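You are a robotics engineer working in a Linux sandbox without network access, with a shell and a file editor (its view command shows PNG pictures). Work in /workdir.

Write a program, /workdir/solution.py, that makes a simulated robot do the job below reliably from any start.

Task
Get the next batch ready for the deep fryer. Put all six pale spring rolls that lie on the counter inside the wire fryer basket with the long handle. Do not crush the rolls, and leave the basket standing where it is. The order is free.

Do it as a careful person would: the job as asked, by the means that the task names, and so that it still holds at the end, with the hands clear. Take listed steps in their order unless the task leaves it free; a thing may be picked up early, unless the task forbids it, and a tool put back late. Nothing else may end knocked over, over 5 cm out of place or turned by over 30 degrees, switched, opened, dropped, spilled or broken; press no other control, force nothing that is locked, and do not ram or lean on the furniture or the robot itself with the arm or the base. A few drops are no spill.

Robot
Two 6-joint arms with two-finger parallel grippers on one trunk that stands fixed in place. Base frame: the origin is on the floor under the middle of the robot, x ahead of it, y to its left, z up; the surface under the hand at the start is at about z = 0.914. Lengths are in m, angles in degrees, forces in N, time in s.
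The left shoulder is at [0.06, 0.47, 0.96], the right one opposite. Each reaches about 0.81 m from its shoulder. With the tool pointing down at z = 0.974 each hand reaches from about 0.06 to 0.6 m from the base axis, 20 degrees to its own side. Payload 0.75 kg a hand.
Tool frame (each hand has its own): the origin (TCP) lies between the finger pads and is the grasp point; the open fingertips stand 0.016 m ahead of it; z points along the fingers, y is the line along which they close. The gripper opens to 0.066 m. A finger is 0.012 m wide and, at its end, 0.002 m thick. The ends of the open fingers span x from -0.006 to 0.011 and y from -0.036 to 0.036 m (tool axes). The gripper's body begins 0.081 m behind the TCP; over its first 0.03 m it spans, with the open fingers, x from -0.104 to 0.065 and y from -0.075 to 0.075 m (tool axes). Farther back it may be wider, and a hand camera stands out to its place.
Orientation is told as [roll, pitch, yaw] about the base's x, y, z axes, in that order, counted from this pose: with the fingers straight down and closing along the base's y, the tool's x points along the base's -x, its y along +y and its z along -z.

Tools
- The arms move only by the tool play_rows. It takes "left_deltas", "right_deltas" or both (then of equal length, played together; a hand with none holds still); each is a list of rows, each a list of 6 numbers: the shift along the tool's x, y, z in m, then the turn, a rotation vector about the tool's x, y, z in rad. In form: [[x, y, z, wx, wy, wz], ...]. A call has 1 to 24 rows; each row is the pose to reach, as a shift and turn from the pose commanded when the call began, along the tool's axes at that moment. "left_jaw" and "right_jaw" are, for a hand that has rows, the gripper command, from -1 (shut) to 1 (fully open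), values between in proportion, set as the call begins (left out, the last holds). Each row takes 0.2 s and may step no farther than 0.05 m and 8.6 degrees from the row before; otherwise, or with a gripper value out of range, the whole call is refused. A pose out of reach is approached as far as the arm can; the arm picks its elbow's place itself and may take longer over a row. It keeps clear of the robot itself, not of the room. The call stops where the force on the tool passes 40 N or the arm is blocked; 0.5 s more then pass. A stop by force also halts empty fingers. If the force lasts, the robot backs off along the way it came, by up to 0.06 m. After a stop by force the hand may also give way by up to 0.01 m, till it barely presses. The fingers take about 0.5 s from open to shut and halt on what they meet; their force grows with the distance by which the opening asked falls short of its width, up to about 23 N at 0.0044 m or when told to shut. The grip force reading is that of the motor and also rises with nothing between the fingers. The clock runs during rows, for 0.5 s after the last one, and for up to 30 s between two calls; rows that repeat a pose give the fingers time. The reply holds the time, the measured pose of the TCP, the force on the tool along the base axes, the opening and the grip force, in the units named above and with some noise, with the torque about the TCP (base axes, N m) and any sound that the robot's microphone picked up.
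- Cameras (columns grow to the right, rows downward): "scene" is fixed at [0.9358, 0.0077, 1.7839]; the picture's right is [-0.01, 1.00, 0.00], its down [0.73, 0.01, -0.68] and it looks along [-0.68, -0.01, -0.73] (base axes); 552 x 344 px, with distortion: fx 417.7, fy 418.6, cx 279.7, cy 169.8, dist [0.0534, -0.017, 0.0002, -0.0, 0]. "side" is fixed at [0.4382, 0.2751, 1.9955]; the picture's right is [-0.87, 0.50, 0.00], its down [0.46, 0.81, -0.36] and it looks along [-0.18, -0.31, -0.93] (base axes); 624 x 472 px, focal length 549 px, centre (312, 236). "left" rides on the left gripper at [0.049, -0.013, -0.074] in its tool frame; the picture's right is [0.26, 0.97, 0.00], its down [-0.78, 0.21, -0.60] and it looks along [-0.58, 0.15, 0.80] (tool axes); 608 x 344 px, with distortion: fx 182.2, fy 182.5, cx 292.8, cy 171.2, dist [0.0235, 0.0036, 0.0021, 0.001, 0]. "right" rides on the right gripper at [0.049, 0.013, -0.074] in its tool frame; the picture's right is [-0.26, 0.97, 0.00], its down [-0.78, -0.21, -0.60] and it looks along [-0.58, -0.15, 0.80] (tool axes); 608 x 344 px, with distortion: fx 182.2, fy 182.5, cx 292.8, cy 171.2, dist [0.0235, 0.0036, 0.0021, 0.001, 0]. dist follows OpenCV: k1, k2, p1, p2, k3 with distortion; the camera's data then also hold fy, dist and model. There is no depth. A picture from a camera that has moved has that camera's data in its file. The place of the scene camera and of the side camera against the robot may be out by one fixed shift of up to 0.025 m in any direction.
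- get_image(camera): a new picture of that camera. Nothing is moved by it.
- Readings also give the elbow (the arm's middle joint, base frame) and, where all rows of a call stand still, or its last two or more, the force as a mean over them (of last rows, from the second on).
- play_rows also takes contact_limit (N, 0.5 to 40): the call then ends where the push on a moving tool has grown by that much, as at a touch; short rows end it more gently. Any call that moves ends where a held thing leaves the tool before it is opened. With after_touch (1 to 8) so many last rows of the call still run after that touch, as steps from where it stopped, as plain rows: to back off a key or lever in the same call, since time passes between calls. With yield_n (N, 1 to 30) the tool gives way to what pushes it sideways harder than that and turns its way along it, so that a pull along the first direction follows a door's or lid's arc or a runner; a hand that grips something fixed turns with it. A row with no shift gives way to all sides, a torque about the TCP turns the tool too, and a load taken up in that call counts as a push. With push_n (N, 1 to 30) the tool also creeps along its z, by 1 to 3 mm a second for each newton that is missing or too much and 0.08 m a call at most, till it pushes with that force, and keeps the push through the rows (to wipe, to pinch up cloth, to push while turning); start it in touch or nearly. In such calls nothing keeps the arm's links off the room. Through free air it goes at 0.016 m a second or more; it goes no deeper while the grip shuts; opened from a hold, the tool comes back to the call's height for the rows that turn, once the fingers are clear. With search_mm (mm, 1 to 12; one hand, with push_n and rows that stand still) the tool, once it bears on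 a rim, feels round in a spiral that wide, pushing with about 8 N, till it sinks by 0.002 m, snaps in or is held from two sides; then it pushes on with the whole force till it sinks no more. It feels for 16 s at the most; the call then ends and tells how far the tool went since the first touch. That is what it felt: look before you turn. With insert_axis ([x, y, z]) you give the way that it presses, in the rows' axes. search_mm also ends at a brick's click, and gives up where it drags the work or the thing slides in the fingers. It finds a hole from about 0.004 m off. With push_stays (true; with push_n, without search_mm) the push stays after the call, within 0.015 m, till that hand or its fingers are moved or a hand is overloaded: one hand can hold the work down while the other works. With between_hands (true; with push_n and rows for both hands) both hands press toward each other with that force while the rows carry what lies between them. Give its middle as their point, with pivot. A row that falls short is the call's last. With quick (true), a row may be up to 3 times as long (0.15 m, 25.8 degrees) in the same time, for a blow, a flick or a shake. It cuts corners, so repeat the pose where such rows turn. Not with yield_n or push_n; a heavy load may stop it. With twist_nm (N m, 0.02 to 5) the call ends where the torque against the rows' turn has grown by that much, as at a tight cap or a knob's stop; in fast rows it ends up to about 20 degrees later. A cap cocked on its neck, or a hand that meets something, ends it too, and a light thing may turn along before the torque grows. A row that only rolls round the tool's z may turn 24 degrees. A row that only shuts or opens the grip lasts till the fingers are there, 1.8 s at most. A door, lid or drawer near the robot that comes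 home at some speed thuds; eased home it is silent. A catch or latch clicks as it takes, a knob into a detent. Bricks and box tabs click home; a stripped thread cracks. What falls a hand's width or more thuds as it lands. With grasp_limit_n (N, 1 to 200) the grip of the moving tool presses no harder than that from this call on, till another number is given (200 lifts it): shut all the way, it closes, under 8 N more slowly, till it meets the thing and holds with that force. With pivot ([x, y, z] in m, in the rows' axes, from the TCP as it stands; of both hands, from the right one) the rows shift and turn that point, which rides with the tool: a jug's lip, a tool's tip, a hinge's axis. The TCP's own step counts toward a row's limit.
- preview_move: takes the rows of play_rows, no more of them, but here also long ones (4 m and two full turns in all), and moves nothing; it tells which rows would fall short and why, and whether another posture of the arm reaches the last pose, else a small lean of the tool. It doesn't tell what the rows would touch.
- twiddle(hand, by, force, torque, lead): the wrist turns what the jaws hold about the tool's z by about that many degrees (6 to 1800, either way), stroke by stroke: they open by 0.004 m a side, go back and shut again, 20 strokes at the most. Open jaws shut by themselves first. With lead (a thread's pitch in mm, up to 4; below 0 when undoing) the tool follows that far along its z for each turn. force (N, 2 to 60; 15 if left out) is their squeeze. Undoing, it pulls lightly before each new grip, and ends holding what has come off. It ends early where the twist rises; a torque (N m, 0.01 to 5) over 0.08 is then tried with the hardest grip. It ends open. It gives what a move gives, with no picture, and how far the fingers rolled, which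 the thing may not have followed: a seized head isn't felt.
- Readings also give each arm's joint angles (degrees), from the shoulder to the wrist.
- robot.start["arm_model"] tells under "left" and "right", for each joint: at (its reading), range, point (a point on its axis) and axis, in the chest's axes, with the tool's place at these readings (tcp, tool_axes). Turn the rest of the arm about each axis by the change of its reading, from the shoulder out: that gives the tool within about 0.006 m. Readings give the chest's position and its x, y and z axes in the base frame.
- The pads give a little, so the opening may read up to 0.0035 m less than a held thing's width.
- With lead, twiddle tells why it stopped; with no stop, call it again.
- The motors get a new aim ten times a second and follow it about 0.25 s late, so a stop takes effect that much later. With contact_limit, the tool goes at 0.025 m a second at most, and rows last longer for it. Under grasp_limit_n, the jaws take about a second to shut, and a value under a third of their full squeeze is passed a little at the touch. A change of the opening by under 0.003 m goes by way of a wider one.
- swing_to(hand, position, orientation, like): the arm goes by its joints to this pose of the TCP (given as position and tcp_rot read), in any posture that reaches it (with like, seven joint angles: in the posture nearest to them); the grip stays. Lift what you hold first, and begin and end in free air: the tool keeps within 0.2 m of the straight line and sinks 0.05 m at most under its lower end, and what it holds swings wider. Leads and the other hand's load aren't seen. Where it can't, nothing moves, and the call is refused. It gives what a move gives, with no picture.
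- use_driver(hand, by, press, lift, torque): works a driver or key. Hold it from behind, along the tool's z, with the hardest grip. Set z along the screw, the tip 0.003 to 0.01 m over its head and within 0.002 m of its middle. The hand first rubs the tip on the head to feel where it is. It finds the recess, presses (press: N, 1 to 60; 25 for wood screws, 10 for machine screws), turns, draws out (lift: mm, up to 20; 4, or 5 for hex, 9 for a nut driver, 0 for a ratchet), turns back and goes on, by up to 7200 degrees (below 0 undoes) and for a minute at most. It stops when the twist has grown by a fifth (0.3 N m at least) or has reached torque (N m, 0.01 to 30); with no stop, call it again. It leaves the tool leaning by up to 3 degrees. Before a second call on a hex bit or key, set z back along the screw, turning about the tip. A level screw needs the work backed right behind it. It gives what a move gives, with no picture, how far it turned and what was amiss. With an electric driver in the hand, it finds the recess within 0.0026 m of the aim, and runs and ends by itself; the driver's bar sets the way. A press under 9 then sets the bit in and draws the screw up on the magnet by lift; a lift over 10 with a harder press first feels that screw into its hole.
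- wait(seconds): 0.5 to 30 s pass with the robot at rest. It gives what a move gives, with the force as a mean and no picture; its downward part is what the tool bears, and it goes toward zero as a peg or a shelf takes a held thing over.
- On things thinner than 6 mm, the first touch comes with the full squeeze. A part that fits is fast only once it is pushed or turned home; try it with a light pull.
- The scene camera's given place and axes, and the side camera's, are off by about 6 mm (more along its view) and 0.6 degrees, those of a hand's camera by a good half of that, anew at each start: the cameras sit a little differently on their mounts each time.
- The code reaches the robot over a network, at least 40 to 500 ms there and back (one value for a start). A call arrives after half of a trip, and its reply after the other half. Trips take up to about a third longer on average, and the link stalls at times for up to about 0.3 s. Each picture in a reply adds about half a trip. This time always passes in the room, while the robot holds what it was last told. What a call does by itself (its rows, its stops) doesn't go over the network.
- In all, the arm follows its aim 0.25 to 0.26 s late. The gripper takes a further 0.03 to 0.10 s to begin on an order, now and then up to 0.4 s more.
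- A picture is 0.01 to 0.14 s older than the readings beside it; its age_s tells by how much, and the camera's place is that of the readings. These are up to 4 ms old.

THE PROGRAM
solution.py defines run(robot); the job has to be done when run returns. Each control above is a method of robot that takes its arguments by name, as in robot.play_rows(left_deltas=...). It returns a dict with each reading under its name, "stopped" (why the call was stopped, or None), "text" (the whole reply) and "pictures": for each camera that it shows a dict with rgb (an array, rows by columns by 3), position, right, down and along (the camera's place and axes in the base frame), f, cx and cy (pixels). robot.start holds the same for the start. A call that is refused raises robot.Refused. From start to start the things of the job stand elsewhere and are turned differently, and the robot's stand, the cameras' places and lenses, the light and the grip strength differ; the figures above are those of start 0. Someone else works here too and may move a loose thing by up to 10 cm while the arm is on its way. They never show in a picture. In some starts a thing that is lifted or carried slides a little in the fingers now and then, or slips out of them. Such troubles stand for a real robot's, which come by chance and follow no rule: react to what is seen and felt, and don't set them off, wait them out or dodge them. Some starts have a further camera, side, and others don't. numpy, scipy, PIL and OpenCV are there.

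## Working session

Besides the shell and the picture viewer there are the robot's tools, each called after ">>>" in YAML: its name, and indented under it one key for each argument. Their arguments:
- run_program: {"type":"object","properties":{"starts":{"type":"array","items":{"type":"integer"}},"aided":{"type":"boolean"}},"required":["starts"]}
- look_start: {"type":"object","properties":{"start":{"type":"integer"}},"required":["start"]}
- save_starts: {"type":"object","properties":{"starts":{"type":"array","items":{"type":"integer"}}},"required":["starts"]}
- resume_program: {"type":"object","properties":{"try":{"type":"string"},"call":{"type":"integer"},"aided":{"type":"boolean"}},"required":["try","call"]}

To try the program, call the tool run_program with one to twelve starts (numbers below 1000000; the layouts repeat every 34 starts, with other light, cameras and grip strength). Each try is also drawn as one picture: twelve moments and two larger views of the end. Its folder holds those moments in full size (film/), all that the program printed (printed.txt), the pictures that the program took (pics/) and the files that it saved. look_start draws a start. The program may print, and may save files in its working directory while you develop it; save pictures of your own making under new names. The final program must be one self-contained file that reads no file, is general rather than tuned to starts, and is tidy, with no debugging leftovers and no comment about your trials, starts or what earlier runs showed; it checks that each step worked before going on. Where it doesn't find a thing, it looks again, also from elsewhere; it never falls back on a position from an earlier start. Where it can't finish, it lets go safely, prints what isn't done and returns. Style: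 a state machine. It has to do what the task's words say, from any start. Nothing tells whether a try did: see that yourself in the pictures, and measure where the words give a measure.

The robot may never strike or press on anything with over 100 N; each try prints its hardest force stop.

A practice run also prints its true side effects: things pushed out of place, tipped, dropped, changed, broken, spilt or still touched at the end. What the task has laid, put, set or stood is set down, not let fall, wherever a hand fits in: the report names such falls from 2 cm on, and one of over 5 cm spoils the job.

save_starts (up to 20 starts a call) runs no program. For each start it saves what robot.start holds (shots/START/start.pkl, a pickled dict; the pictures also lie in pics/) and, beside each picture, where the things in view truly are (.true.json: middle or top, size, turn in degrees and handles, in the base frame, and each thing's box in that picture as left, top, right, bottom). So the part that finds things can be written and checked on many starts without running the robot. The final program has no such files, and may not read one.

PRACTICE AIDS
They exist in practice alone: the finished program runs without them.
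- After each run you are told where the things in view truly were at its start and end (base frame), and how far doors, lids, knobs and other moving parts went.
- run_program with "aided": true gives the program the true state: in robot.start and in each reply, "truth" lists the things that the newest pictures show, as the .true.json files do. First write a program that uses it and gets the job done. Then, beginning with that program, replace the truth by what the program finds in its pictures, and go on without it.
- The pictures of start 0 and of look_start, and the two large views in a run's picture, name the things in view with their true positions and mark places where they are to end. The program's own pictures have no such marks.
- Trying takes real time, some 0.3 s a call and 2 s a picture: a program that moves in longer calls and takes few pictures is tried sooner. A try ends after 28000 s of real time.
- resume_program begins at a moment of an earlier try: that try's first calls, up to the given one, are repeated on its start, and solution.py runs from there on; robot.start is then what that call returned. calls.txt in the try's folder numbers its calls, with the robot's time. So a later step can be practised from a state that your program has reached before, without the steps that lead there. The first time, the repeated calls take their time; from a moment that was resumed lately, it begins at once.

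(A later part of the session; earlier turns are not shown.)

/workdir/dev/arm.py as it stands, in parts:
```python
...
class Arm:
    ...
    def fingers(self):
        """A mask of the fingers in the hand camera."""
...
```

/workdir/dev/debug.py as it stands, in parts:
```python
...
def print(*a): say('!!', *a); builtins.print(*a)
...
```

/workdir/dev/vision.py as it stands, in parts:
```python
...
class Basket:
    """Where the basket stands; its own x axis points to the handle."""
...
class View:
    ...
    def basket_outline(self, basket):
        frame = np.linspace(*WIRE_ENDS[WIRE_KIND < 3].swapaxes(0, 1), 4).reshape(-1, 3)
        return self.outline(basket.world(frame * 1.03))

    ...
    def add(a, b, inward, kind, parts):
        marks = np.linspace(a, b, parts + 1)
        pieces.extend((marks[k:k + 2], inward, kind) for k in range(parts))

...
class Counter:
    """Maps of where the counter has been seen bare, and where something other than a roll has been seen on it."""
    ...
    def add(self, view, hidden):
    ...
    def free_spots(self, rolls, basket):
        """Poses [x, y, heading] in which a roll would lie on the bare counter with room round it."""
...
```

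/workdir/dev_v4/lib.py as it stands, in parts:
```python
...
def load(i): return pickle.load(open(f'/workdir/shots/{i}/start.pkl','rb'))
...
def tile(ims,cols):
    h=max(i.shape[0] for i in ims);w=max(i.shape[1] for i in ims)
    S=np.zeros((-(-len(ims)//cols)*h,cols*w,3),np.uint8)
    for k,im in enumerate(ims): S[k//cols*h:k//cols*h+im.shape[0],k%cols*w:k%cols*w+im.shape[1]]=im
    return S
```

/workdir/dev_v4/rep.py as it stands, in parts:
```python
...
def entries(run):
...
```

```bash
cd /workdir && cat dev/arm.py; cat dev/debug.py; cat dev/x_blind.py dev/x_trouble.py dev/x_noside.py dev/ed.py
```

```text
from plan import *
from scipy.optimize import least_squares

TIP_CORNERS = np.array([[0.008, -0.0342, 0.016], [0.008, 0.0342, 0.016]])
RAISE = np.array([0, -1.0, 0, 0, 0, 0])
GRIP_FORCE, HELD_WIDTHS = 6.0, (0.016, 0.034)


class Stopped(Exception):
    """A move ended before its last row."""


class Arm:
    """One arm with its camera. It moves along joint paths and makes up for the lag of its soft joints."""

    # How much more the joints read than they are told (degrees), after growing and after shrinking.
    LAG = np.array([[-0.1, 0.0, -0.3, -0.15, 0.0, -0.2], [0.2, 1.6, 0.6, 0.15, 0.35, 0.2]])

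    def __init__(self, robot, side):
        self.robot, self.side = robot, side
        self.read(robot.start)
        self.home, self.lag, self.aim = self.joints, self.LAG.copy(), None
        self.model = Kinematics(side, self.home)
        self.first_view = View(robot.start["pictures"][side])
        position, frame = pose_of(side, self.joints)
        self.lens_at, self.lens_axes = (self.first_view.position - position) @ frame, self.first_view.axes @ frame
        self.brightest, self.held, self.margin = self.first_view.shade, None, 0.0

    def read(self, reply):
        self.reply, self.width = reply, reply[self.side + "_width"]
        frame = turn("xyz", reply[self.side + "_tcp_rot"]) * [-1, 1, -1]
        self.joints, self.reach = joints_of(self.side, np.array(reply[self.side + "_position"]), frame)

    def settle(self):
        """Command the pose that the arm is in, so that later rows have a known pose to start from."""
        side, reply = self.side, self.reply
        self.aim = self.joints
        self.read(self.robot.swing_to(hand=side, position=reply[side + "_position"],
                                      orientation=reply[side + "_tcp_rot"], like=reply[side + "_joint angles"]))

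    def play(self, aims, **options):
        """Command these joint angles one after the other."""
        for first in range(0, len(aims), 24):
            here, axes = pose_of(self.side, self.aim)
            position, frame = pose_of(self.side, aims[first:first + 24])
            rows = np.hstack([(position - here) @ axes, Rotation.from_matrix(axes.T @ frame).as_rotvec()])
            self.read(self.robot.play_rows(**{self.side + "_deltas": rows.tolist()}, **options))
            if self.reply["stopped"]:
                self.aim = None
                if self.reach > EASY_REACH:
                    self.model.limit = max(self.model.limit - 0.004, EASY_REACH + 0.005)
                raise Stopped(self.reply["stopped"])
            self.aim = aims[first:first + 24][-1]

    def follow(self, path, step=0.04, learn=True):
        """Move so that the joints read these angles in turn, with rows of at most this step."""
        if self.aim is None:
            self.settle()
        path, start = np.vstack([self.joints, path]), self.joints
        aims, lag = [self.aim], self.joints - self.aim
        for a, b in zip(path, path[1:]):
            lag = np.where(b - a > 0.06, self.lag[0], np.where(b - a < -0.06, self.lag[1], lag))
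            aims += [*np.linspace(aims[-1], a - lag, 4), *np.linspace(a - lag, b - lag, 30)]
        aims = np.array(aims)
        position, frame = pose_of(self.side, aims)
        turned = Rotation.from_matrix(frame[:-1].swapaxes(1, 2) @ frame[1:]).magnitude()
        steps = np.max([np.linalg.norm(np.diff(position, axis=0), axis=1), 0.31 * turned,
                        0.005 * np.abs(np.diff(aims, axis=0)).max(1)], 0)
        marks = np.r_[0, np.cumsum(steps + 1e-9)]
        wanted = np.linspace(0, marks[-1], int(marks[-1] / step) + 2)[1:]
        self.play(np.column_stack([np.interp([*wanted, marks[-1]], marks, column) for column in aims.T]))
        if learn:
            lag, moved = self.joints - self.aim, self.joints - (path[-2] if len(path) > 2 else start)
            self.lag[0] = np.where(moved > 0.3, lag, np.minimum(self.lag[0], lag))
            self.lag[1] = np.where(moved < -0.3, lag, np.maximum(self.lag[1], lag))
            self.lag = np.clip(self.lag, self.LAG - 1, self.LAG + 1)

    def jaw(self, opening, rows=2, **options):
        if self.aim is None:
            self.settle()
        self.play(np.tile(self.aim, (rows, 1)), **{self.side + "_jaw": 2 * opening / FULL_OPENING - 1}, **options)

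    def close(self):
        """Close the fingers gently. While they drag on the counter, the shoulder is eased upward."""
        self.jaw(0, 5, grasp_limit_n=GRIP_FORCE)
        start = self.pose()[0]
        step = np.degrees(0.003 / np.linalg.norm((start - SHOULDER[self.side])[:2])) * RAISE
        for _ in range(8):
            if self.width > ROLL_WIDTH - 0.003:
                self.play(np.tile(self.aim + step * (self.pose()[0][2] < start[2] + 0.005), (3, 1)))

    def rise(self, degrees, step):
        """Raise the shoulder. The elbow yields a little the same way, so that its friction isn't read as a force."""
        self.follow([self.joints + degrees * RAISE - [0, 0, 0.2, 0, 0, 0]], step, learn=False)

    def pose(self):
        return self.model.pose(self.joints)

    def straight(self, position, frame, step=0.02, learn=True):
        """Move the tool along a straight line to a pose that is turned little from its present one."""
        here = self.pose()[0]
        line = np.linspace(here, position, int(np.linalg.norm(position - here) / 0.025) + 2)
        path = self.model.joints(line, np.tile(frame, (len(line), 1, 1)))[0]
        self.follow((path + np.linspace(self.joints - path[0], np.zeros(6), len(line)))[1:], step, learn)

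    def outline(self):
        """Points on the hand and on what it holds, in the tool frame."""
        return np.vstack([hand_points(self.side, self.width), *([self.held.outline()] if self.held else [])])

    def headroom(self, joints, basket):
        """By how many degrees the shoulder must rise from these joint angles for the hand to be clear of everything."""
        rises = np.arange(0, 45, 1.0)
        points = carry(self.outline(), *self.model.pose((joints[:, None] + rises[:, None] * RAISE).reshape(-1, 6)))
        height = points[..., 2] - COUNTER_Z
        if basket:
            gap = basket.gap(points)
            blocked = (height < np.where(gap < 0.11, RIM_H + 0.025, 0.06)) | (gap < 0.03)
        else:
            blocked = height < GRIP_H + 0.04
        return (blocked.any(1).reshape(len(joints), -1) * (rises + 1)).max(1)

    def travel(self, goal, basket):
        """Go to these joint angles over everything that stands on the counter."""
        line = np.linspace(self.joints, goal, 25)
        index = np.arange(len(line))
        rise = (self.headroom(line, basket) - 1.5 * np.abs(index - index[:, None])).max(1)
        self.follow(np.vstack([line + rise[:, None] * RAISE, goal]))

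    def camera(self, joints, model):
        """Place and axes that the hand camera truly has at these joint readings."""
        position, frame = model.pose(joints)
        mount = self.lens_axes @ Rotation.from_rotvec(model.errors[12:]).as_matrix()
        return position + frame @ (self.lens_at + model.errors[9:12]), mount @ frame.swapaxes(-1, -2)

    def lens_pixels(self, points, model):
        """Where points of the tool frame show in the hand camera."""
        mount = self.lens_axes @ Rotation.from_rotvec(model.errors[12:]).as_matrix()
        return self.first_view.pixels((points - self.lens_at - model.errors[9:12]) @ mount.T)

    def look(self):
        view = View(self.robot.get_image(camera=self.side)["pictures"][self.side])
        frame = view.axes.T @ self.lens_axes
        view.joints = joints_of(self.side, view.position - frame @ self.lens_at, frame)[0]
        view.position, view.axes = self.camera(view.joints, self.model)
        return view

    def fingers(self):
        """A mask of the fingers in the hand camera."""
        mask = np.zeros_like(self.brightest)
        outer = hand_points(self.side, self.width)[:24]
        for sign in (-1, 1):
            finger = outer[outer[:, 1] * sign > 0]
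            finger = np.vstack([finger, finger * [1, 0, 1] + [0, sign * self.width / 2, 0]])
            cv2.fillConvexPoly(mask, cv2.convexHull(self.lens_pixels(finger, self.model).astype(np.int32)), 1)
        mask[280:] = 1
        return cv2.dilate(mask, np.ones((11, 11)))

    def tip_corners(self):
        """Pixels of the open fingertips' corners: the fingers alone stay dark in all pictures."""
        nominal = Kinematics(self.side, self.home)
        dark = cv2.morphologyEx((self.brightest < -0.7).astype(np.uint8), cv2.MORPH_OPEN, np.ones((3, 3)))
        pixels, corners = np.argwhere(dark)[:, ::-1], []
        for near, beyond in zip(*(self.lens_pixels(TIP_CORNERS * k, nominal) for k in (1, [1.1, 0.99, 1.02]))):
            around = np.vstack([pixels[np.linalg.norm(pixels - near, axis=1) < 26], near + 30 * (near - beyond)])
            height = around @ (beyond - near) / np.linalg.norm(beyond - near)
            corners.append(around[height > height.max() - 1.5].mean(0))
        return np.array(corners)

    def viewpoints(self, targets, aside, rng):
        """Joint angles, clear of everything, from which the hand camera sees these points from at most so far aside."""
        middle = targets.mean(0)
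        bearing = np.degrees(np.arctan2(*(middle - SHOULDER[self.side])[1::-1]))
        joints = rng.uniform([bearing - 22, -10, 28, -45, 35, -115], [bearing + 22, 55, 105, 45, 115, 115], (12000, 6))
        position, frame = self.model.pose(joints)
        lowest = carry(self.outline(), position, frame)[..., 2].min(1)
        joints = joints[(lowest > COUNTER_Z + GRIP_H + 0.045) & (lowest < COUNTER_Z + 0.28) & (frame[:, 2, 2] < -0.65)]
        position, axes = self.camera(joints, self.model)
        pixels = self.first_view.pixels((targets - position[:, None]) @ axes.swapaxes(1, 2))
        merit = sample(1 - self.fingers(), pixels).mean(1)
        merit -= 3 * over(np.linalg.norm(position - middle, axis=1), 0.3)
        merit -= 2 * over(np.linalg.norm((position - middle)[:, :2], axis=1), aside)
        return joints[np.argsort(-merit)[:60]]


class Held:
    """A roll in the fingers, at [x, z, pitch] in the tool frame; the pattern on its wrapper shows if it slides."""

    # Points that run up the roll's near end and along its upper side.
    SKIN = plane(np.arange(-0.068, 0.049, 0.002), np.linspace(-0.009, 0.009, 7), 0.0)
    SKIN[..., 2] = ROLL_HEIGHT / 2 * np.sqrt(1 - (2 * SKIN[..., 1] / ROLL_WIDTH) ** 2)
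    SKIN[..., 2] *= 1 - over(-SKIN[..., 0], 0.048) / 0.012
    SKIN[..., 0] = np.maximum(SKIN[..., 0], -0.048)
    PLAY = np.array([0.035, 0.014, 60])

    def __init__(self, arm, middle, along):
        self.arm, self.at = arm, np.array([middle[0], middle[2], np.degrees(np.arctan2(along[2], -along[0]))])
        view = arm.look()
        pastry = cv2.erode((blur(view.pastry, 1.5) > 0.5).astype(np.float32), np.ones((5, 5)))
        self.first, self.first_shown = self.pattern(self.marks(view, pastry), self.at[None])

    def points(self, at, local):
        """Points given along, across and above the roll's middle, in the tool frame."""
        x, z, pitch = at.T.reshape((3, -1) + (1,) * (local.ndim - 1))
        cos, sin = np.cos(np.radians(pitch)), np.sin(np.radians(pitch))
        along, across, above = np.moveaxis(local, -1, 0)
        return np.stack([x - along * cos - above * sin, across + 0 * x, z + along * sin - above * cos], -1)

    def marks(self, view, usable=1):
        """A picture of the wrapper's seams and colour, which change little with the light, and of what is in sight."""
        disc = cv2.getStructuringElement(cv2.MORPH_ELLIPSE, (11, 11))
        seams = np.clip(cv2.morphologyEx(view.light - view.yellow, cv2.MORPH_BLACKHAT, disc), 0, 0.3)
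        return np.dstack([3 * blur(seams, 2), 2 * blur(view.yellow, 1.5), usable * (1 - self.arm.fingers())])

    def pattern(self, picture, at):
        """How the wrapper's marks change along the roll, and where that is in sight."""
        values = sample(picture, self.arm.lens_pixels(self.points(at, self.SKIN), self.arm.model))
        change = np.clip(values[:, 4:] - values[:, :-4], -0.25, 0.25)[..., :2]
        return change, np.minimum(values[:, 4:], values[:, :-4])[..., 2:] > 0.99

    def likeness(self, picture, at):
        change, shown = self.pattern(picture, at)
        a, b = change * (shown & self.first_shown), self.first * (shown & self.first_shown)
        total = (1, 2, 3)
        return (a * b).sum(total) / np.sqrt((a * a).sum(total) * (b * b).sum(total) + 4)

    def follow(self, rng):
        """Look at the roll and note where it is now; returns how far its ends have slid."""
        def slid(x):
            turned = np.radians(x[:, 2:])
            arm_x, arm_z = self.at[:2] - PINCH[::2]
            middle = np.cos(turned) * [arm_x, arm_z] + np.sin(turned) * [arm_z, -arm_x] + PINCH[::2] + x[:, :2]
            return np.column_stack([middle, self.at[2] + x[:, 2]])

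        picture, before = self.marks(self.arm.look()), self.outline()
        still = self.likeness(picture, self.at[None])[0]
        x, cost = minimise(lambda x: 0.25 * np.abs(x / self.PLAY).sum(1) - self.likeness(picture, slid(x)),
                           -self.PLAY, self.PLAY, rng, np.zeros((1, 3)))
        if -cost > max(0.4, still + 0.15):
            self.at = slid(x[None])[0]
        return np.linalg.norm(self.outline() - before, axis=1).max()

    def hold(self):
        """The tool's pitch against the roll, and how far along the roll its middle is from the pinch."""
        pitch = np.radians(self.at[2])
        return self.at[2], (self.at[:2] - PINCH[::2]) @ [-np.cos(pitch), np.sin(pitch)]

    def middle(self):
        return np.array([self.at[0], 0, self.at[1]])

    def outline(self):
        return self.points(self.at, np.linspace([-0.05, 0, -0.012], [0.05, 0, -0.012], 5))[0]


def fit_arms(arms, sightings, guess):
    """Fit the arms' errors and the basket's place to the sightings; returns the basket and each sighting's misfit."""
    corners = [arm.tip_corners() for arm in arms]

    def unpack(x):
        models = [Kinematics(arm.side, arm.home, errors * Kinematics.SPREAD)
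                  for arm, errors in zip(arms, x[3:].reshape(len(arms), -1))]
        return models, Basket(*guess.origin[:2] + 0.03 * x[:2], guess.heading + 4 * x[2])

    def misfits(models, basket):
        return [sighting.misfit(basket, *arm.camera(sighting.view.joints, models[arms.index(arm)]))
                for arm, sighting in sightings]

    def residuals(x):
        models, basket = unpack(x)
        tips = [(arm.lens_pixels(TIP_CORNERS, model) - seen).ravel() * 2
                for arm, model, seen in zip(arms, models, corners)]
        pixels = np.concatenate(misfits(models, basket) + tips) / 1.5
        return np.r_[pixels / (1 + pixels**2 / 4) ** 0.25, x]

    models, basket = unpack(least_squares(residuals, np.zeros(3 + 15 * len(arms)), max_nfev=25).x)
    for arm, model in zip(arms, models):
        arm.model = model
    return basket, [np.abs(misfit).mean() for misfit in misfits(models, basket)]

# ---- debugging aid, appended to development builds only
import pickle, time, builtins
np.set_printoptions(precision=1, suppress=True, linewidth=220)
LOG, MOVES, LINES = [], [], []
def say(*a): LINES.append(' '.join(str(x) for x in a))
def print(*a): say('!!', *a); builtins.print(*a)
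class Spy:
    def __init__(s, robot): s.r = robot; s.start = robot.start; s.Refused = robot.Refused; s.truth = robot.start.get('truth', []); s.n = 0; s.state = ''; s.clock = 0; s.job = None
    def __getattr__(s, name):
        def call(**kw):
            r = getattr(s.r, name)(**kw); s.n += 1; s.clock = r.get('clock', s.clock)
            if r.get('truth'): s.truth = r['truth']
            j = s.job
            if name == 'get_image':
                c = kw['camera']; a = [a for a in j.arms if a.side == c]; f = [f for f in j.cameras if f.name == c]
                LOG.append(dict(n=s.n, state=s.state, cam=c, pic=r['pictures'][c], truth=r.get('truth'), basket=j.basket and (*j.basket.origin[:2], j.basket.heading),
                                errors=a[0].model.errors if a else None, width=a[0].width if a else None, fixed=f[0].pose if f else None,
                                held=a[0].held.at if a and a[0].held else None, laid=[(r.centre, r.heading) for r in j.laid]))
            else:
                MOVES.append(dict(n=s.n, state=s.state, name=name, kw=kw, reply={k: v for k, v in r.items() if k not in ('pictures', 'truth')}))
                if r['stopped'] or 'thud' in r['text'] or 'sound' in r['text'].lower(): say('    call', s.n, 'stopped:', r['stopped'], [l for l in r['text'].split('\n') if 'ound' in l or 'thud' in l])
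            return r
        return call
def wrap(cls, name, after):
    f = getattr(cls, name)
    def g(self, *a, **k):
        out = f(self, *a, **k); after(self, out, *a, **k); return out
    setattr(cls, name, g)
def true_rolls(spy): return [t for t in spy.truth if t['name'] == 'spring roll']
def versus(spy, roll):
    T = true_rolls(spy)
    if not T: return ''
    t = min(T, key=lambda t: np.linalg.norm(t['centre'] - roll.centre)); d = (t['centre'] - roll.centre) * 1e3
    return 'al %.0f ac %.0f z %.0f yaw %.0f tilt %s' % (d @ roll.along, d @ np.cross(UP, roll.along), d[2], (t['yaw'] - roll.heading + 90) % 180 - 90, t.get('tilt'))
def after_follow(arm, out, path, step=0.04, learn=True):
    if VERBOSE or (not learn and step < 0.01):
        e = (arm.pose()[0] - arm.model.pose(np.array(path)[-1])[0]) * 1e3
        say('      follow', arm.robot.n, 'err mm', e, 'F %.0f' % np.linalg.norm(arm.reply[arm.side + '_contact_force']))
wrap(Arm, 'follow', after_follow)
wrap(Arm, 'close', lambda arm, out: say('      close', arm.robot.n, '-> %.4f %.1f N' % (arm.width, arm.reply[arm.side + '_grasp_force'])))
wrap(Job, 'sight_roll', lambda j, r, w: say('    sight', j.robot.n, r and '%s %.0f score %.2f %s' % (r.centre[:2] * 1e3, r.heading, r.score, versus(j.robot, r))))
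def true_basket(spy): return [(t['top'][:2], t['yaw'] - 90) for t in spy.truth if t['name'] == 'fryer basket' and 'top' in t][:1]
wrap(Job, 'basket_moved', lambda j, out, *a: out is not False and say('    BASKET', 'MOVED' if out else 'UNSURE', j.guess.origin[:2] * 1e3, '%.1f' % j.guess.heading, true_basket(j.robot)))
wrap(Job, 'move_basket', lambda j, out, new: say('    basket at', new.origin[:2] * 1e3, '%.1f' % new.heading, true_basket(j.robot)))
def after_held(h, out, rng):
    T = true_rolls(h.arm.robot); p, R = h.arm.pose(); t = T and min(T, key=lambda t: np.linalg.norm(t['centre'] - p))
    say('    held', h.arm.robot.n, h.at * [1e3, 1e3, 1], 'slid %.1f w %.4f' % (out * 1e3, h.arm.width), t and ('true %s' % ((t['centre'] - p) @ R * 1e3)))
wrap(Held, 'follow', after_held)
_fit = fit_arms
def fit_arms(arms, sightings, guess):
    b, m = _fit(arms, sightings, guess); fit_arms.last = m
    if VERBOSE: say('    cal', sightings[-1][0].side, '%.2f' % sightings[-1][1].share, b.origin[:2] * 1e3, '%.1f' % b.heading, np.array(m))
    return b, m
UNITS = [1e3, 1e3, 1, 1, 1, 1e3, 1, 1e3]
def tell(j, name, out):
    spy, p = j.robot, j.plan
    if name == 'calibrate':
        say('    misfit', np.array(getattr(fit_arms, 'last', [])), 'shares', [round(float(c.share), 2) for c in j.cameras])
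        for a in j.arms: say('    ', a.side, a.model.errors * np.r_[[1] * 6, [1e3] * 6, [57.3] * 3])
    if name in ('choose', 'search'):
        say('    waiting', ' '.join('%.0f,%.0f,%.0f(%.2f)' % (*r.centre[:2] * 1e3, r.heading, r.score) for r in j.waiting))
    if name == 'inspect' and j.laid and true_rolls(spy):
        T = np.array([t['centre'] for t in true_rolls(spy)]); D = [(T - r.centre)[np.linalg.norm(T - r.centre, axis=1).argmin()] * 1e3 for r in Pile(j.basket, j.laid).rolls]
        say('    laid', ' '.join('%.0f/%.0f' % (np.linalg.norm(d[:2]), d[2]) for d in D), 'true inside', (np.abs(j.basket.local(T)[:, :2]) < HALF).all(1).sum())
    if out is State.APPROACH:
        if p.spot: say('    plan', p.arm.side, p.roll.centre[:2] * 1e3, 'RELAY', p.spot.centre[:2] * 1e3, p.spot.heading, p.hold, 'cost %.0f' % (p.cost * 1e3))
        else: say('    plan', p.arm.side, p.roll.centre[:2] * 1e3, p.place * UNITS, 'cost %.0f' % (p.cost * 1e3))
    if out is State.SET_DOWN:
        c = [a[0] for a in SetDownPlanner(j.arm.model, j.arm.margin, j.basket, j.laid, j.arm.held.middle()).judge(p.place[None])]
        say('    place', p.place * UNITS, 'cost,gap,fall,strain', np.array(c) * 1e3)
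    if out is State.GRASP: say('    way', p.way * [1, 1, 1e3, 1e3, 1, 1e3], 'cost,gap', np.array([a[0] for a in j.grasp_planner(j.arm, p.roll).judge(p.way[None])]) * 1e3)
def instrument(name):
    f = getattr(Job, name)
    def g(self):
        self.robot.state = name; self.robot.job = self
        say('%s  (call %d, t=%.0f)' % (name.upper(), self.robot.n, self.robot.clock))
        try: out = f(self)
        except ValueError:
            import traceback; say(traceback.format_exc()); raise
        tell(self, name, out); return out
    setattr(Job, name, g)
for st in State:
    if hasattr(Job, st.name.lower()): instrument(st.name.lower())
def run(robot):
    t = time.time(); c = time.process_time()
    try: Job(Spy(robot)).run()
    finally:
        say('real %.0f s, cpu %.0f s' % (time.time() - t, time.process_time() - c))
        open('trace.txt', 'w').write('\n'.join(LINES) + '\n')
        pickle.dump(dict(log=LOG, moves=MOVES, start=robot.start), open('log.pkl', 'wb'))
# ---- development only: the fixed cameras show nothing
def blind_look(self):
    p = dict(self.robot.get_image(camera=self.name)["pictures"][self.name]); p["rgb"] = cv2.GaussianBlur(p["rgb"], (0, 0), 25)
    view = View(p)
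    if self.pose: view.position, view.axes = self.pose
    return view
FixedCamera.look = blind_look
# ---- development only: emulated troubles, by spoiling what the program believes or by opening the hand
SCN = {2676: {('approach', 1): ('spoil_roll', 0.05, 0.06, 30), ('grasp', 2): ('spoil_roll', 0, 0.03, 0), ('carry', 3): ('slip', 0.3), ('carry', 5): ('slip', 1.0)}, 2376: {('carry', 3): ('spoil_basket', 0.05, -0.04, 10), ('approach', 5): ('spoil_basket', -0.03, 0.03, 0)}, 2459: {('carry', 2): ('spoil_basket', 0, 0.02, 0), ('carry', 5): ('spoil_basket', -0.07, -0.06, -8), ('grasp', 1): ('spoil_roll', 0.012, 0.012, 15)}, 2609: {('carry', 2): ('drop_at', 0, 0.108, 0), ('carry', 5): ('slip', 0.0)}, 2270: {('carry', 1): ('drop_at', 0.03, 0.145, 90), ('carry', 6): ('slip', 0.6)}, 2548: {('carry', 3): ('slip', 0.5), ('carry', 6): ('slip', 0.75), ('approach', 2): ('spoil_roll', 0, 0.035, -20)}, 2883: {('carry', 1): ('slip', 0.85), ('carry', 4): ('slip', 0.15), ('choose', 6): ('spoil_basket', 0.08, 0.0, 0)}, 2511: {('carry', 7): ('slip', 0.4), ('carry', 2): ('slip', 0.65), ('carry', 4): ('spoil_basket', -0.04, 0.04, 12)}}
def scenario(j):
    if not hasattr(j, 'scn'):
        key = sum(t['centre'][0] for t in j.robot.start['truth'] if t['name'] == 'spring roll') * 1000
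        j.scn = dict(SCN[min(SCN, key=lambda k: abs(k - key))]); j.count = {}; say('SCENARIO', j.scn)
    return j.scn
def spoil_basket(j, dx, dy, dh):
    old = j.basket; new = Basket(old.origin[0] + dx, old.origin[1] + dy, old.heading + dh)
    j.laid = [Roll(new.world(old.local(r.centre)), r.heading + dh) for r in j.laid]; j.basket = j.guess = new
    for c in j.cameras: c.basket = new
def spoil_roll(j, al, ac, dh):
    r = j.plan.roll; new = Roll(r.centre + al * r.along + ac * np.cross(UP, r.along), r.heading + dh, r.score, r.exact)
    j.waiting = [o for o in j.waiting if o.distance(r.centre) > 0.015] + [new]; j.plan.roll = new
def let_go(j):
    j.arm.jaw(0.05); j.arm.jaw(0, 5); raise Stopped('emulated slip')
def slip(j, share):
    a = j.arm; pl = SetDownPlanner(a.model, a.margin, j.basket, j.laid, a.held.middle())
    p, f = (v[0] for v in pl.pose(j.plan.place[None])[:2]); goal = a.model.joints(p, f)[0]
    goal = goal + a.headroom(goal[None], j.basket)[0] * RAISE
    q = a.joints + share * (goal - a.joints); a.travel(q + a.headroom(q[None], j.basket)[0] * RAISE, j.basket); let_go(j)
def drop_at(j, u, v, heading):
    a = j.arm; c = j.basket.world(np.array([u, v * np.sign(SHOULDER[a.side][1]), 0.0])); best = None
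    for end in (0, 180):
        f, _ = grip_frame(j.basket.heading + heading + end, 0, 0.0, a.held.at[2]); p = c + [0, 0, 0.125] - f @ a.held.middle()
        s = a.model.strain(p, f) + 1e-5 * abs(a.model.joints(p, f)[0][5])
        if best is None or s < best[0]: best = s, p, f
    a.travel(a.model.joints(*best[1:])[0], j.basket); let_go(j)
def hook(name):
    f = getattr(Job, name)
    def g(j):
        scn = scenario(j); j.count[name] = j.count.get(name, 0) + 1
        if (name, j.count[name]) in scn:
            what, *args = scn[name, j.count[name]]; say('TROUBLE', name, what, args); globals()[what](j, *args)
        return f(j)
    setattr(Job, name, g)
for n in ('approach', 'grasp', 'carry', 'choose'): hook(n)
_init = Spy.__init__
def init(s, robot):
    _init(s, robot); s.start = dict(s.start, pictures={k: v for k, v in s.start['pictures'].items() if k != 'side'})
Spy.__init__ = init
def sub(name, old, new, count=1):
    p='/workdir/dev/%s.py'%name; s=open(p).read()
    assert s.count(old)>=1, (name, old)
    assert count!=1 or s.count(old)==1, ('many', name, old)
    open(p,'w').write(s.replace(old,new))
```

```bash
cd /workdir && cp -r dev dev_v5 && cat dev/t_false.py dev/lib.py dev/t_map.py dev/tr.sh; ls runs | tail -30
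```

```text
from rep import *
import re
for run in sys.argv[1:]:
    D=pickle.load(open(run+'/log.pkl','rb'))
    T=np.array([t['centre'][:2] for e in D['log'] for t in true_rolls(e)])*1e3
    if not len(T): continue
    tw=[t['centre'][0] for t in D['start']['truth'] if t['name']=='tea towel']
    F={}
    for l in open(run+'/trace.txt'):
        if 'waiting' in l:
            for x,y,h,s in re.findall(r'(-?\d+),(-?\d+),(-?\d+)\((.*?)\)',l):
                if np.linalg.norm(T-[float(x),float(y)],axis=1).min()>25: F[x,y,h]=max(F.get((x,y,h),0),float(s))
    if F: print(run[5:],tw,' '.join('%s,%s,%s(%.2f)'%(*k,v) for k,v in F.items()))
import pickle, json, glob, numpy as np, cv2
from scipy.spatial.transform import Rotation as Rot
def load(i): return pickle.load(open(f'/workdir/shots/{i}/start.pkl','rb'))
def truth(i):
    th={}
    for f in glob.glob(f'/workdir/shots/{i}/pics/*.true.json'):
        for t in json.load(open(f))['things']:
            th[(t['name'],tuple(t.get('centre',t.get('top',[]))))]=t
    return list(th.values())
def proj(p,P,dR=None,dt=None):
    R=np.array([p['right'],p['down'],p['along']],float); c=np.array(p['position'],float)
    if dR is not None: R=R@dR.T
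    if dt is not None: c=c+dt
    q=(np.asarray(P,float)-c)@R.T
    x=q[...,0]/q[...,2]; y=q[...,1]/q[...,2]
    d=p.get('dist',[0]*5); r2=x*x+y*y; k=1+d[0]*r2+d[1]*r2*r2+d[4]*r2**3
    xd=x*k+2*d[2]*x*y+d[3]*(r2+2*x*x); yd=y*k+d[2]*(r2+2*y*y)+2*d[3]*x*y
    return np.stack([p['f']*xd+p['cx'],p.get('fy',p['f'])*yd+p['cy']],-1)
def crop(p,box,k):
    im=p['rgb'][box[1]:box[3],box[0]:box[2],::-1]
    return cv2.resize(im,None,fx=k,fy=k,interpolation=cv2.INTER_CUBIC)
def basket_T(i):
    b=[t for t in truth(i) if t['name']=='fryer basket' and 'top' in t][0]
    a=np.radians(b['yaw']-90); R=np.array([[np.cos(a),-np.sin(a),0],[np.sin(a),np.cos(a),0],[0,0,1]])
    return R,np.array([b['top'][0],b['top'][1],0.914])
def basket_lines():
    L=[]
    C=[(1,1),(1,-1),(-1,-1),(-1,1),(1,1)]
    for a,b in zip(C,C[1:]):
        for z in (0.105,0.002): L.append(([a[0]*.112,a[1]*.087,z],[b[0]*.112,b[1]*.087,z]))
        L.append(([a[0]*.112,a[1]*.087,0],[a[0]*.112,a[1]*.087,.105]))
    L.append(([.21,0,.152],[.32,0,.154]))
    return np.array(L)
def draw_lines(im,p,L,R,t,col=(0,255,0),k=1,**kw):
    for a,b in L:
        P=(a+(b-a)*np.linspace(0,1,12)[:,None])@R.T+t
        if ((P-p['position'])@p['along']).min()<0.02: continue
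        uv=(proj(p,P,**kw)+.5)*k-.5
        if np.abs(uv).max()<5000: cv2.polylines(im,[np.round(uv*8).astype(np.int32)],False,col,1,cv2.LINE_AA,3)
def tile(ims,cols):
    h=max(i.shape[0] for i in ims);w=max(i.shape[1] for i in ims)
    S=np.zeros((-(-len(ims)//cols)*h,cols*w,3),np.uint8)
    for k,im in enumerate(ims): S[k//cols*h:k//cols*h+im.shape[0],k%cols*w:k%cols*w+im.shape[1]]=im
    return S
from rep import *
run,upto=sys.argv[1],int(sys.argv[2]); C=Counter(); rng=np.random.default_rng(0); models={}
E=list(entries('runs/'+run)); final={e['cam']:e['errors'] for e,a,v in E if a}; b0=[e['basket'] for e,a,v in E if e['state']=='choose'][0]
for e,a,view in E:
    if a and e['n']<upto and e['held'] is None:
        e['errors']=final[e['cam']]; v=view(); b=Basket(*b0); C.add(v,np.maximum(v.basket_outline(b),a.fingers())); models[a.side]=a.model
    if e['n']<=upto and e['cam']=='scene': T=true_rolls(e)
rolls=[Roll(t['centre'],t['yaw']) for t in T if not b.inside(np.array(t['centre']))]
S=C.free_spots(rolls,b); im=np.dstack([C.bare*120,C.bare*120,np.maximum(C.cluttered*255,C.bare*120)]).astype(np.uint8)
for x,y,h in S: im[int((x-.1)/.0025),int((y+.7)/.0025)]=(0,255,0)
cv2.imwrite('dev/c.png',cv2.resize(im[:300,60:-60],None,fx=2,fy=2,interpolation=0)); print(len(S))
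if len(sys.argv)>3:
    r=min(rolls,key=lambda r:np.linalg.norm(r.centre[:2]-eval(sys.argv[3]))); g,t=('right','left') if r.centre[1]<b.origin[1] else ('left','right')
    for k in range(3):
        c,h,s=relay_spot(GraspPlanner(models[g],r,b,C.crowding([x for x in rolls if x is not r])),models[t],S,rng); print(c,h,s and s.centre*1e3,s and s.heading)
#!/bin/bash
# short view of a trace: dev/tr.sh RUN [width]
grep -v "follow\|waiting" /workdir/runs/$1/trace.txt | cut -c1-200 | sed 's/score 1.00 //; s/cost,gap,fall,strain/cgfs/; s/(call \([0-9]*\), t=\([0-9]*\))/\1/' | awk '{printf "%s%s", (/^(CHOOSE|FIND|CALI|RECO|SEARCH|FINI)/ ? "\n" : " |"), $0}' | sed 's/  */ /g' | cut -c1-${2:-900}; echo
019_start189
019_start229
019_start271
019_start276
019_start329
019_start371
019_start386
019_start410
020_start1865
020_start18936
020_start224669
020_start302659
020_start37995
020_start537151
020_start697789
020_start760319
020_start767404
020_start860076
020_start871630
020_start882982
021_start34
021_start69
021_start74
021_start81
021_start90
021_start91
022_start330916
022_start430925
022_start496671
022_start918328
```

```bash
cd /workdir && cat dev/rep.py; cat > dev/t_hull.py <<'E'
from rep import *
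ims=[]
for run in sys.argv[1:]:
    C=Counter(); E=list(entries('runs/'+run)); final={e['cam']:e['errors'] for e,a,v in E if a}
    b0=[e['basket'] for e,a,v in E if e['state']=='choose'][0]; b=Basket(*b0)
    first=[e['n'] for e,a,v in E if e['state']=='choose'][0]
    for e,a,view in E:
        if e['n']<first and a and e['state']=='calibrate':
            e['errors']=final[e['cam']]; v=view(); C.add(v,np.maximum(v.basket_outline(b),a.fingers()))
        if e['n'] in (first,first+1) and not a:
            v=view(); C.add(v,v.basket_outline(b))
    im=np.dstack([C.bare*120,C.bare*120,np.maximum(C.cluttered*255,C.bare*120)]).astype(np.uint8)
    ims.append(im)
cv2.imwrite('dev/c.png',tile(ims,2))
E
cd dev && cd .. && PYTHONPATH=dev python3 dev/t_hull.py 019_start189 019_start229 020_start1865 021_start34 022_start918328 020_start860076; PYTHONPATH=dev python3 dev/t_false.py runs/020* runs/021* runs/022* | cut -c1-400
```

```text
# replay helpers: rebuild arms/views from a run's log.pkl
import sys; sys.path.insert(0,'/workdir/dev')
from lib import *
from arm import *
np.set_printoptions(precision=1,suppress=True,linewidth=200)
class Fake:
    def __init__(s,start): s.start=start
    def get_image(s,camera): return dict(pictures={camera:s.pic})
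def entries(run):
    D=pickle.load(open(run+'/log.pkl','rb')); f=Fake(D['start']); arms={s:Arm(f,s) for s in SHOULDER}
    for e in D['log']:
        a=arms.get(e['cam'])
        def view(e=e,a=a):
            if a:
                a.model=Kinematics(a.side,a.home,e['errors']); a.width=e['width']; f.pic=e['pic']; return a.look()
            v=View(e['pic'])
            if e['fixed']: v.position,v.axes=e['fixed'][:2]
            return v
        yield e,a,view
def true_rolls(e): return [t for t in (e['truth'] or []) if t['name']=='spring roll']Traceback (most recent call last):
  File "/workdir/dev/t_hull.py", line 1, in <module>
    from rep import *
  File "/workdir/dev/rep.py", line 3, in <module>
    from lib import *
  File "/workdir/dev/lib.py", line 1, in <module>
    import pickle, json, glob, numpy as np, cv2
ModuleNotFoundError: No module named 'cv2'
Traceback (most recent call last):
  File "/workdir/dev/t_false.py", line 1, in <module>
    from rep import *
  File "/workdir/dev/rep.py", line 3, in <module>
    from lib import *
  File "/workdir/dev/lib.py", line 1, in <module>
    import pickle, json, glob, numpy as np, cv2
ModuleNotFoundError: No module named 'cv2'
```

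View /workdir/dev/c.png

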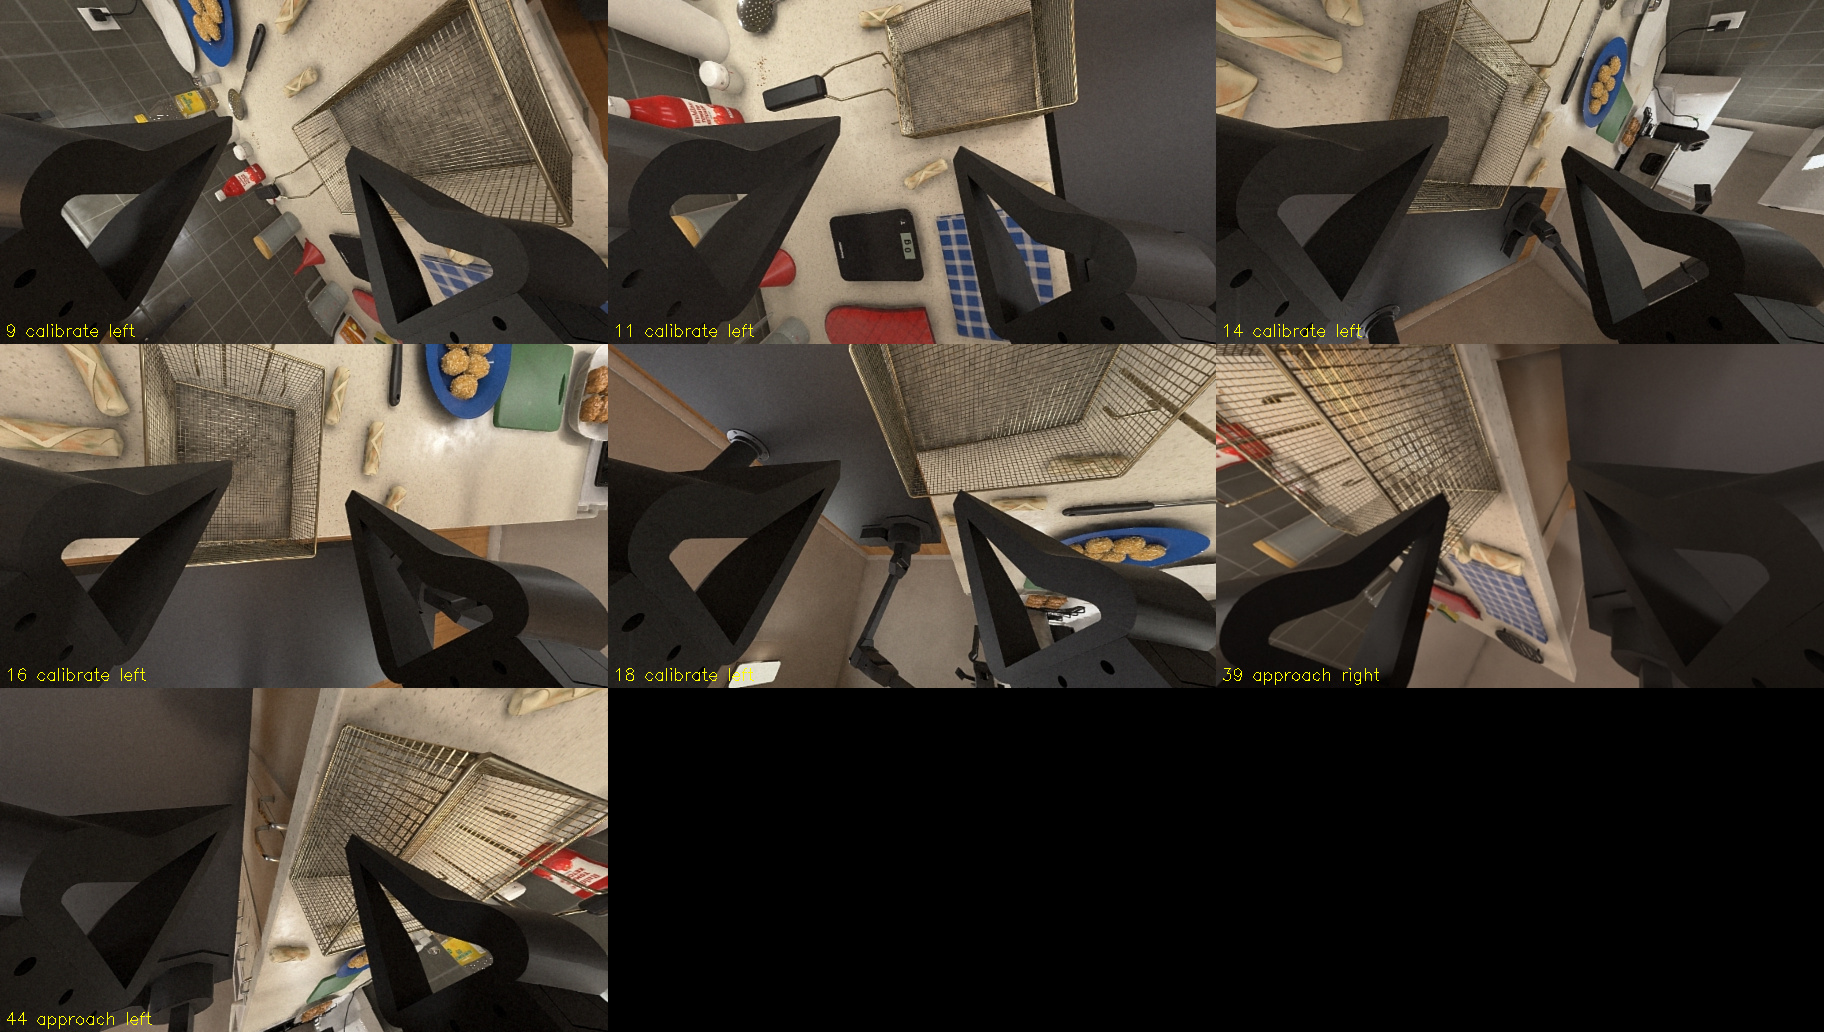

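```bash
cd /workdir && python3 dev/t_hull.py 019_start189 019_start229 020_start1865 021_start34 022_start918328 020_start860076; python3 dev/t_false.py runs/020* runs/021* runs/022* | cut -c1-400
```

```text
020_start1865 [0.449] 778,-450,139(0.59)
020_start18936 [0.399] 402,-278,106(0.58) 240,-141,90(0.53) 222,170,67(0.50) 241,-132,91(0.50) 243,-198,93(0.52) 665,-438,68(0.51) 240,-134,90(0.54) 245,-216,95(0.52) 240,-141,93(0.52) 746,-628,93(0.51) 246,-229,94(0.51) 249,-266,93(0.50) 240,-133,91(0.50) 746,-625,93(0.51)
020_start37995 [0.399] 568,357,88(0.51) 235,166,91(0.51) 568,356,89(0.51) 235,163,91(0.52) 568,357,89(0.51) 235,168,91(0.51) 235,165,92(0.51) 234,166,89(0.55)
020_start697789 [0.399] 456,221,-1(0.63) 395,238,154(0.65)
020_start760319 [0.399] 343,-278,79(0.51) 341,175,3(0.97)
020_start767404 [0.449] 524,193,46(0.51)
020_start882982 [0.449] 538,161,6(0.52)
021_start34 [0.399] 404,-257,109(0.54) 403,-258,109(0.94) 243,-150,99(0.56)
021_start69 [0.399] 227,21,87(0.50)
021_start91 [0.499] 596,-164,82(0.88) 598,-164,81(0.50) 595,-165,83(0.57) 349,-13,89(0.55)
022_start330916 [0.449] 514,172,171(0.59) 300,221,63(0.53) 417,-310,102(0.51) 514,171,-9(0.55) 538,168,166(0.58) 599,156,167(0.51) 300,202,89(0.51)
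022_start430925 [0.349] 796,-282,63(0.60)
022_start496671 [0.449] 298,206,89(0.53)
022_start918328 [0.349] 196,54,88(0.67) 776,-275,40(0.58) 399,175,-4(0.94) 566,-448,44(0.50) 189,185,82(0.55) 181,80,90(0.51) 176,17,93(0.51) 564,-444,51(0.50) 194,126,86(0.55) 192,54,91(0.51) 190,178,87(0.51) 569,-449,58(0.52) 195,108,90(0.52)
```

View /workdir/dev/c.png

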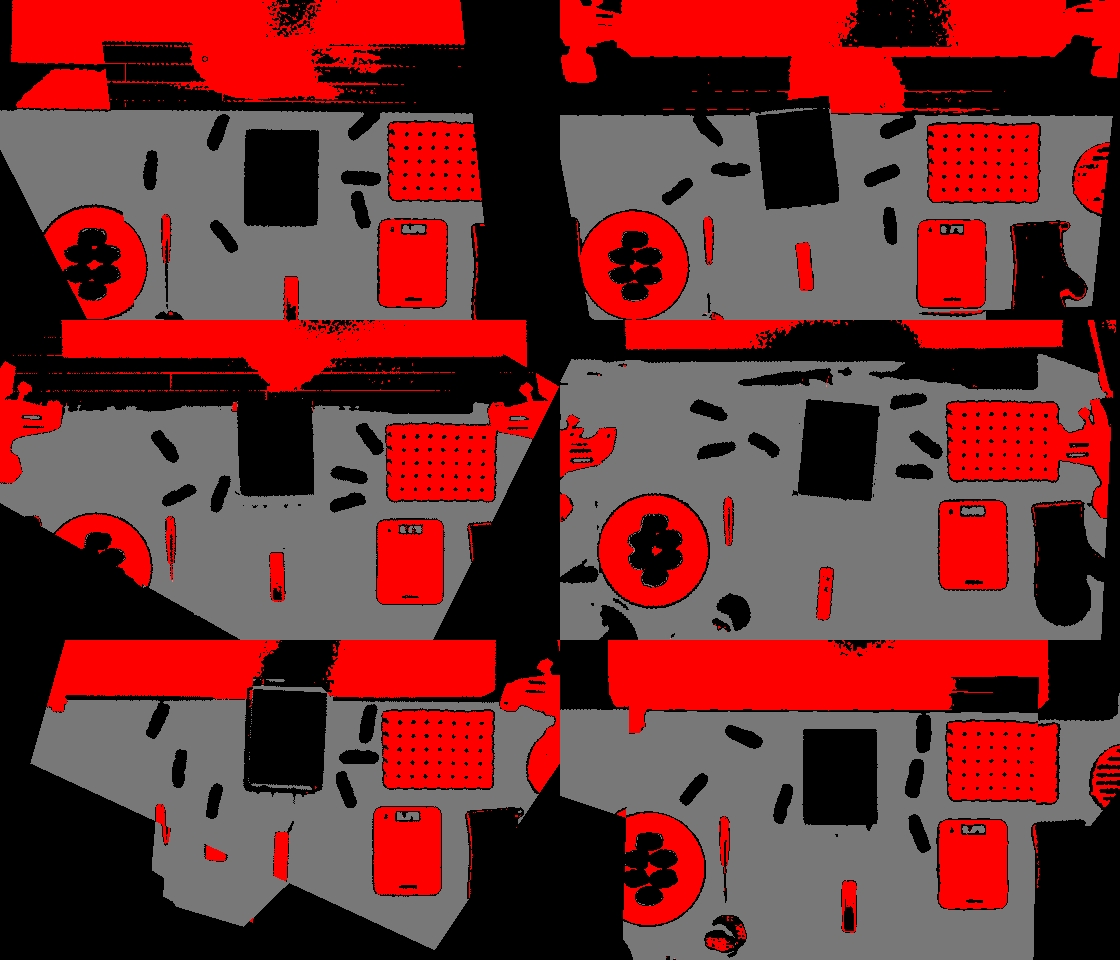

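```bash
cd /workdir && cat > dev/t_edge.py <<'E'
from rep import *
import multiprocessing as mp, os
def one(run):
    try:
        C=Counter(); E=list(entries(run)); final={e['cam']:e['errors'] for e,a,v in E if a}
        D=pickle.load(open(run+'/log.pkl','rb'))
        b0=[e['basket'] for e,a,v in E if e['state']=='choose'][0]; b=Basket(*b0)
        first=[e['n'] for e,a,v in E if e['state']=='choose'][0]
        tw=[t['centre'][0] for t in D['start'].get('truth',[]) if t['name']=='tea towel']
        for e,a,view in E:
            if e['n'] in (first,first+1) and not a:
                v=view(); C.add(v,v.basket_outline(b))
        out=[]; worst=None
        def mins():
            S=C.free_spots([],b); S=S[np.abs(S[:,1])<.2]
            return (S[:,0]-0.045*np.abs(np.cos(np.radians(S[:,2])))).min() if len(S) else 9
        for e,a,view in E:
            if e['n']<first and a and e['state']=='calibrate':
                e['errors']=final[e['cam']]; v=view(); C.add(v,np.maximum(v.basket_outline(b),a.fingers()))
        out.append(mins())
        for e,a,view in E:
            if e['n']>first and a and e['held'] is None and e['state'] in ('inspect','approach','grasp'):
                v=view(); C.add(v,np.maximum(v.basket_outline(b),a.fingers()))
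                if e['state']=='inspect': out.append(mins())
        return run,tw,b0,out
    except Exception as ex: return run,None,None,repr(ex)
with mp.Pool(min(8,os.cpu_count())) as p:
    for run,tw,b0,out in p.imap(one,sys.argv[1:]):
        if b0: print(run[5:],int(run.split('start')[1])%34,tw,'%.0f,%.0f'%(b0[0]*1e3,b0[1]*1e3),' '.join('%.0f'%(o*1e3) for o in out),flush=True)
        else: print(run,out)
E
nproc; timeout 560 python3 dev/t_edge.py runs/021* runs/020* runs/019*
```

```text
2
021_start34 0 [0.399] 422,-5 302 310 310 310 310 310 310
021_start69 1 [0.399] 439,-50 310 310 310 310 310 310 310
021_start74 6 [0.449] 495,28 346 346 346 346 346 346 346 346
021_start81 13 [0.399] 503,17 318 318 317 318 325 318 318
021_start90 22 [0.349] 346,18 250 250 250 250 256 256 256
021_start91 23 [0.499] 495,15 451 451 451 616 490 400 400
020_start1865 29 [0.449] 415,-11 340 340 340 340 355 355 355
020_start18936 32 [0.399] 519,19 310 310 310 310 310 310 310 310
020_start224669 31 [0.449] 538,-13 361 361 361 361 361 361 361
020_start302659 25 [0.499] 499,-107 391 421 415 423 423 423 423
020_start37995 17 [0.399] 441,51 310 310 310 310 310 310 310
020_start537151 19 [0.499] 544,2 481 481 481 481 481 378 378 378
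020_start697789 7 [0.399] 444,50 310 310 310 316 317 316 316
020_start760319 11 [0.399] 442,7 451 451 421 421 421 421 421 361
020_start767404 24 [0.449] 419,-29 565 565 361 340 340 355 355
020_start860076 12 [0.399] 439,-1 295 325 325 310 310 317 317
020_start871630 6 [0.449] 494,31 340 355 355 355 361 370 370
020_start882982 2 [0.449] 490,-48 586 436 436 361 361 361 361
019_start117 15 [] 521,-46 460 460 460 451 451 451 436
019_start152 16 [] 492,-49 550 475 475 511 511 436 370
019_start189 19 [] 542,2 481 481 481 481 481 481 415
019_start229 25 [] 496,-108 415 415 445 445 445 445 445
019_start271 33 [] 493,100 355 355 361 421 421 361 361
019_start276 4 [] 528,-0 361 361 361 361 361 361 361
019_start329 23 [] 489,16 406 451 451 451 451 451 451
019_start371 31 [] 537,-12 361 361 370 370 370 361 361
019_start386 12 [] 440,-0 295 310 310 376 376 310 310
019_start410 2 [] 492,-50 586 586 481 361 361 361 361 361
```

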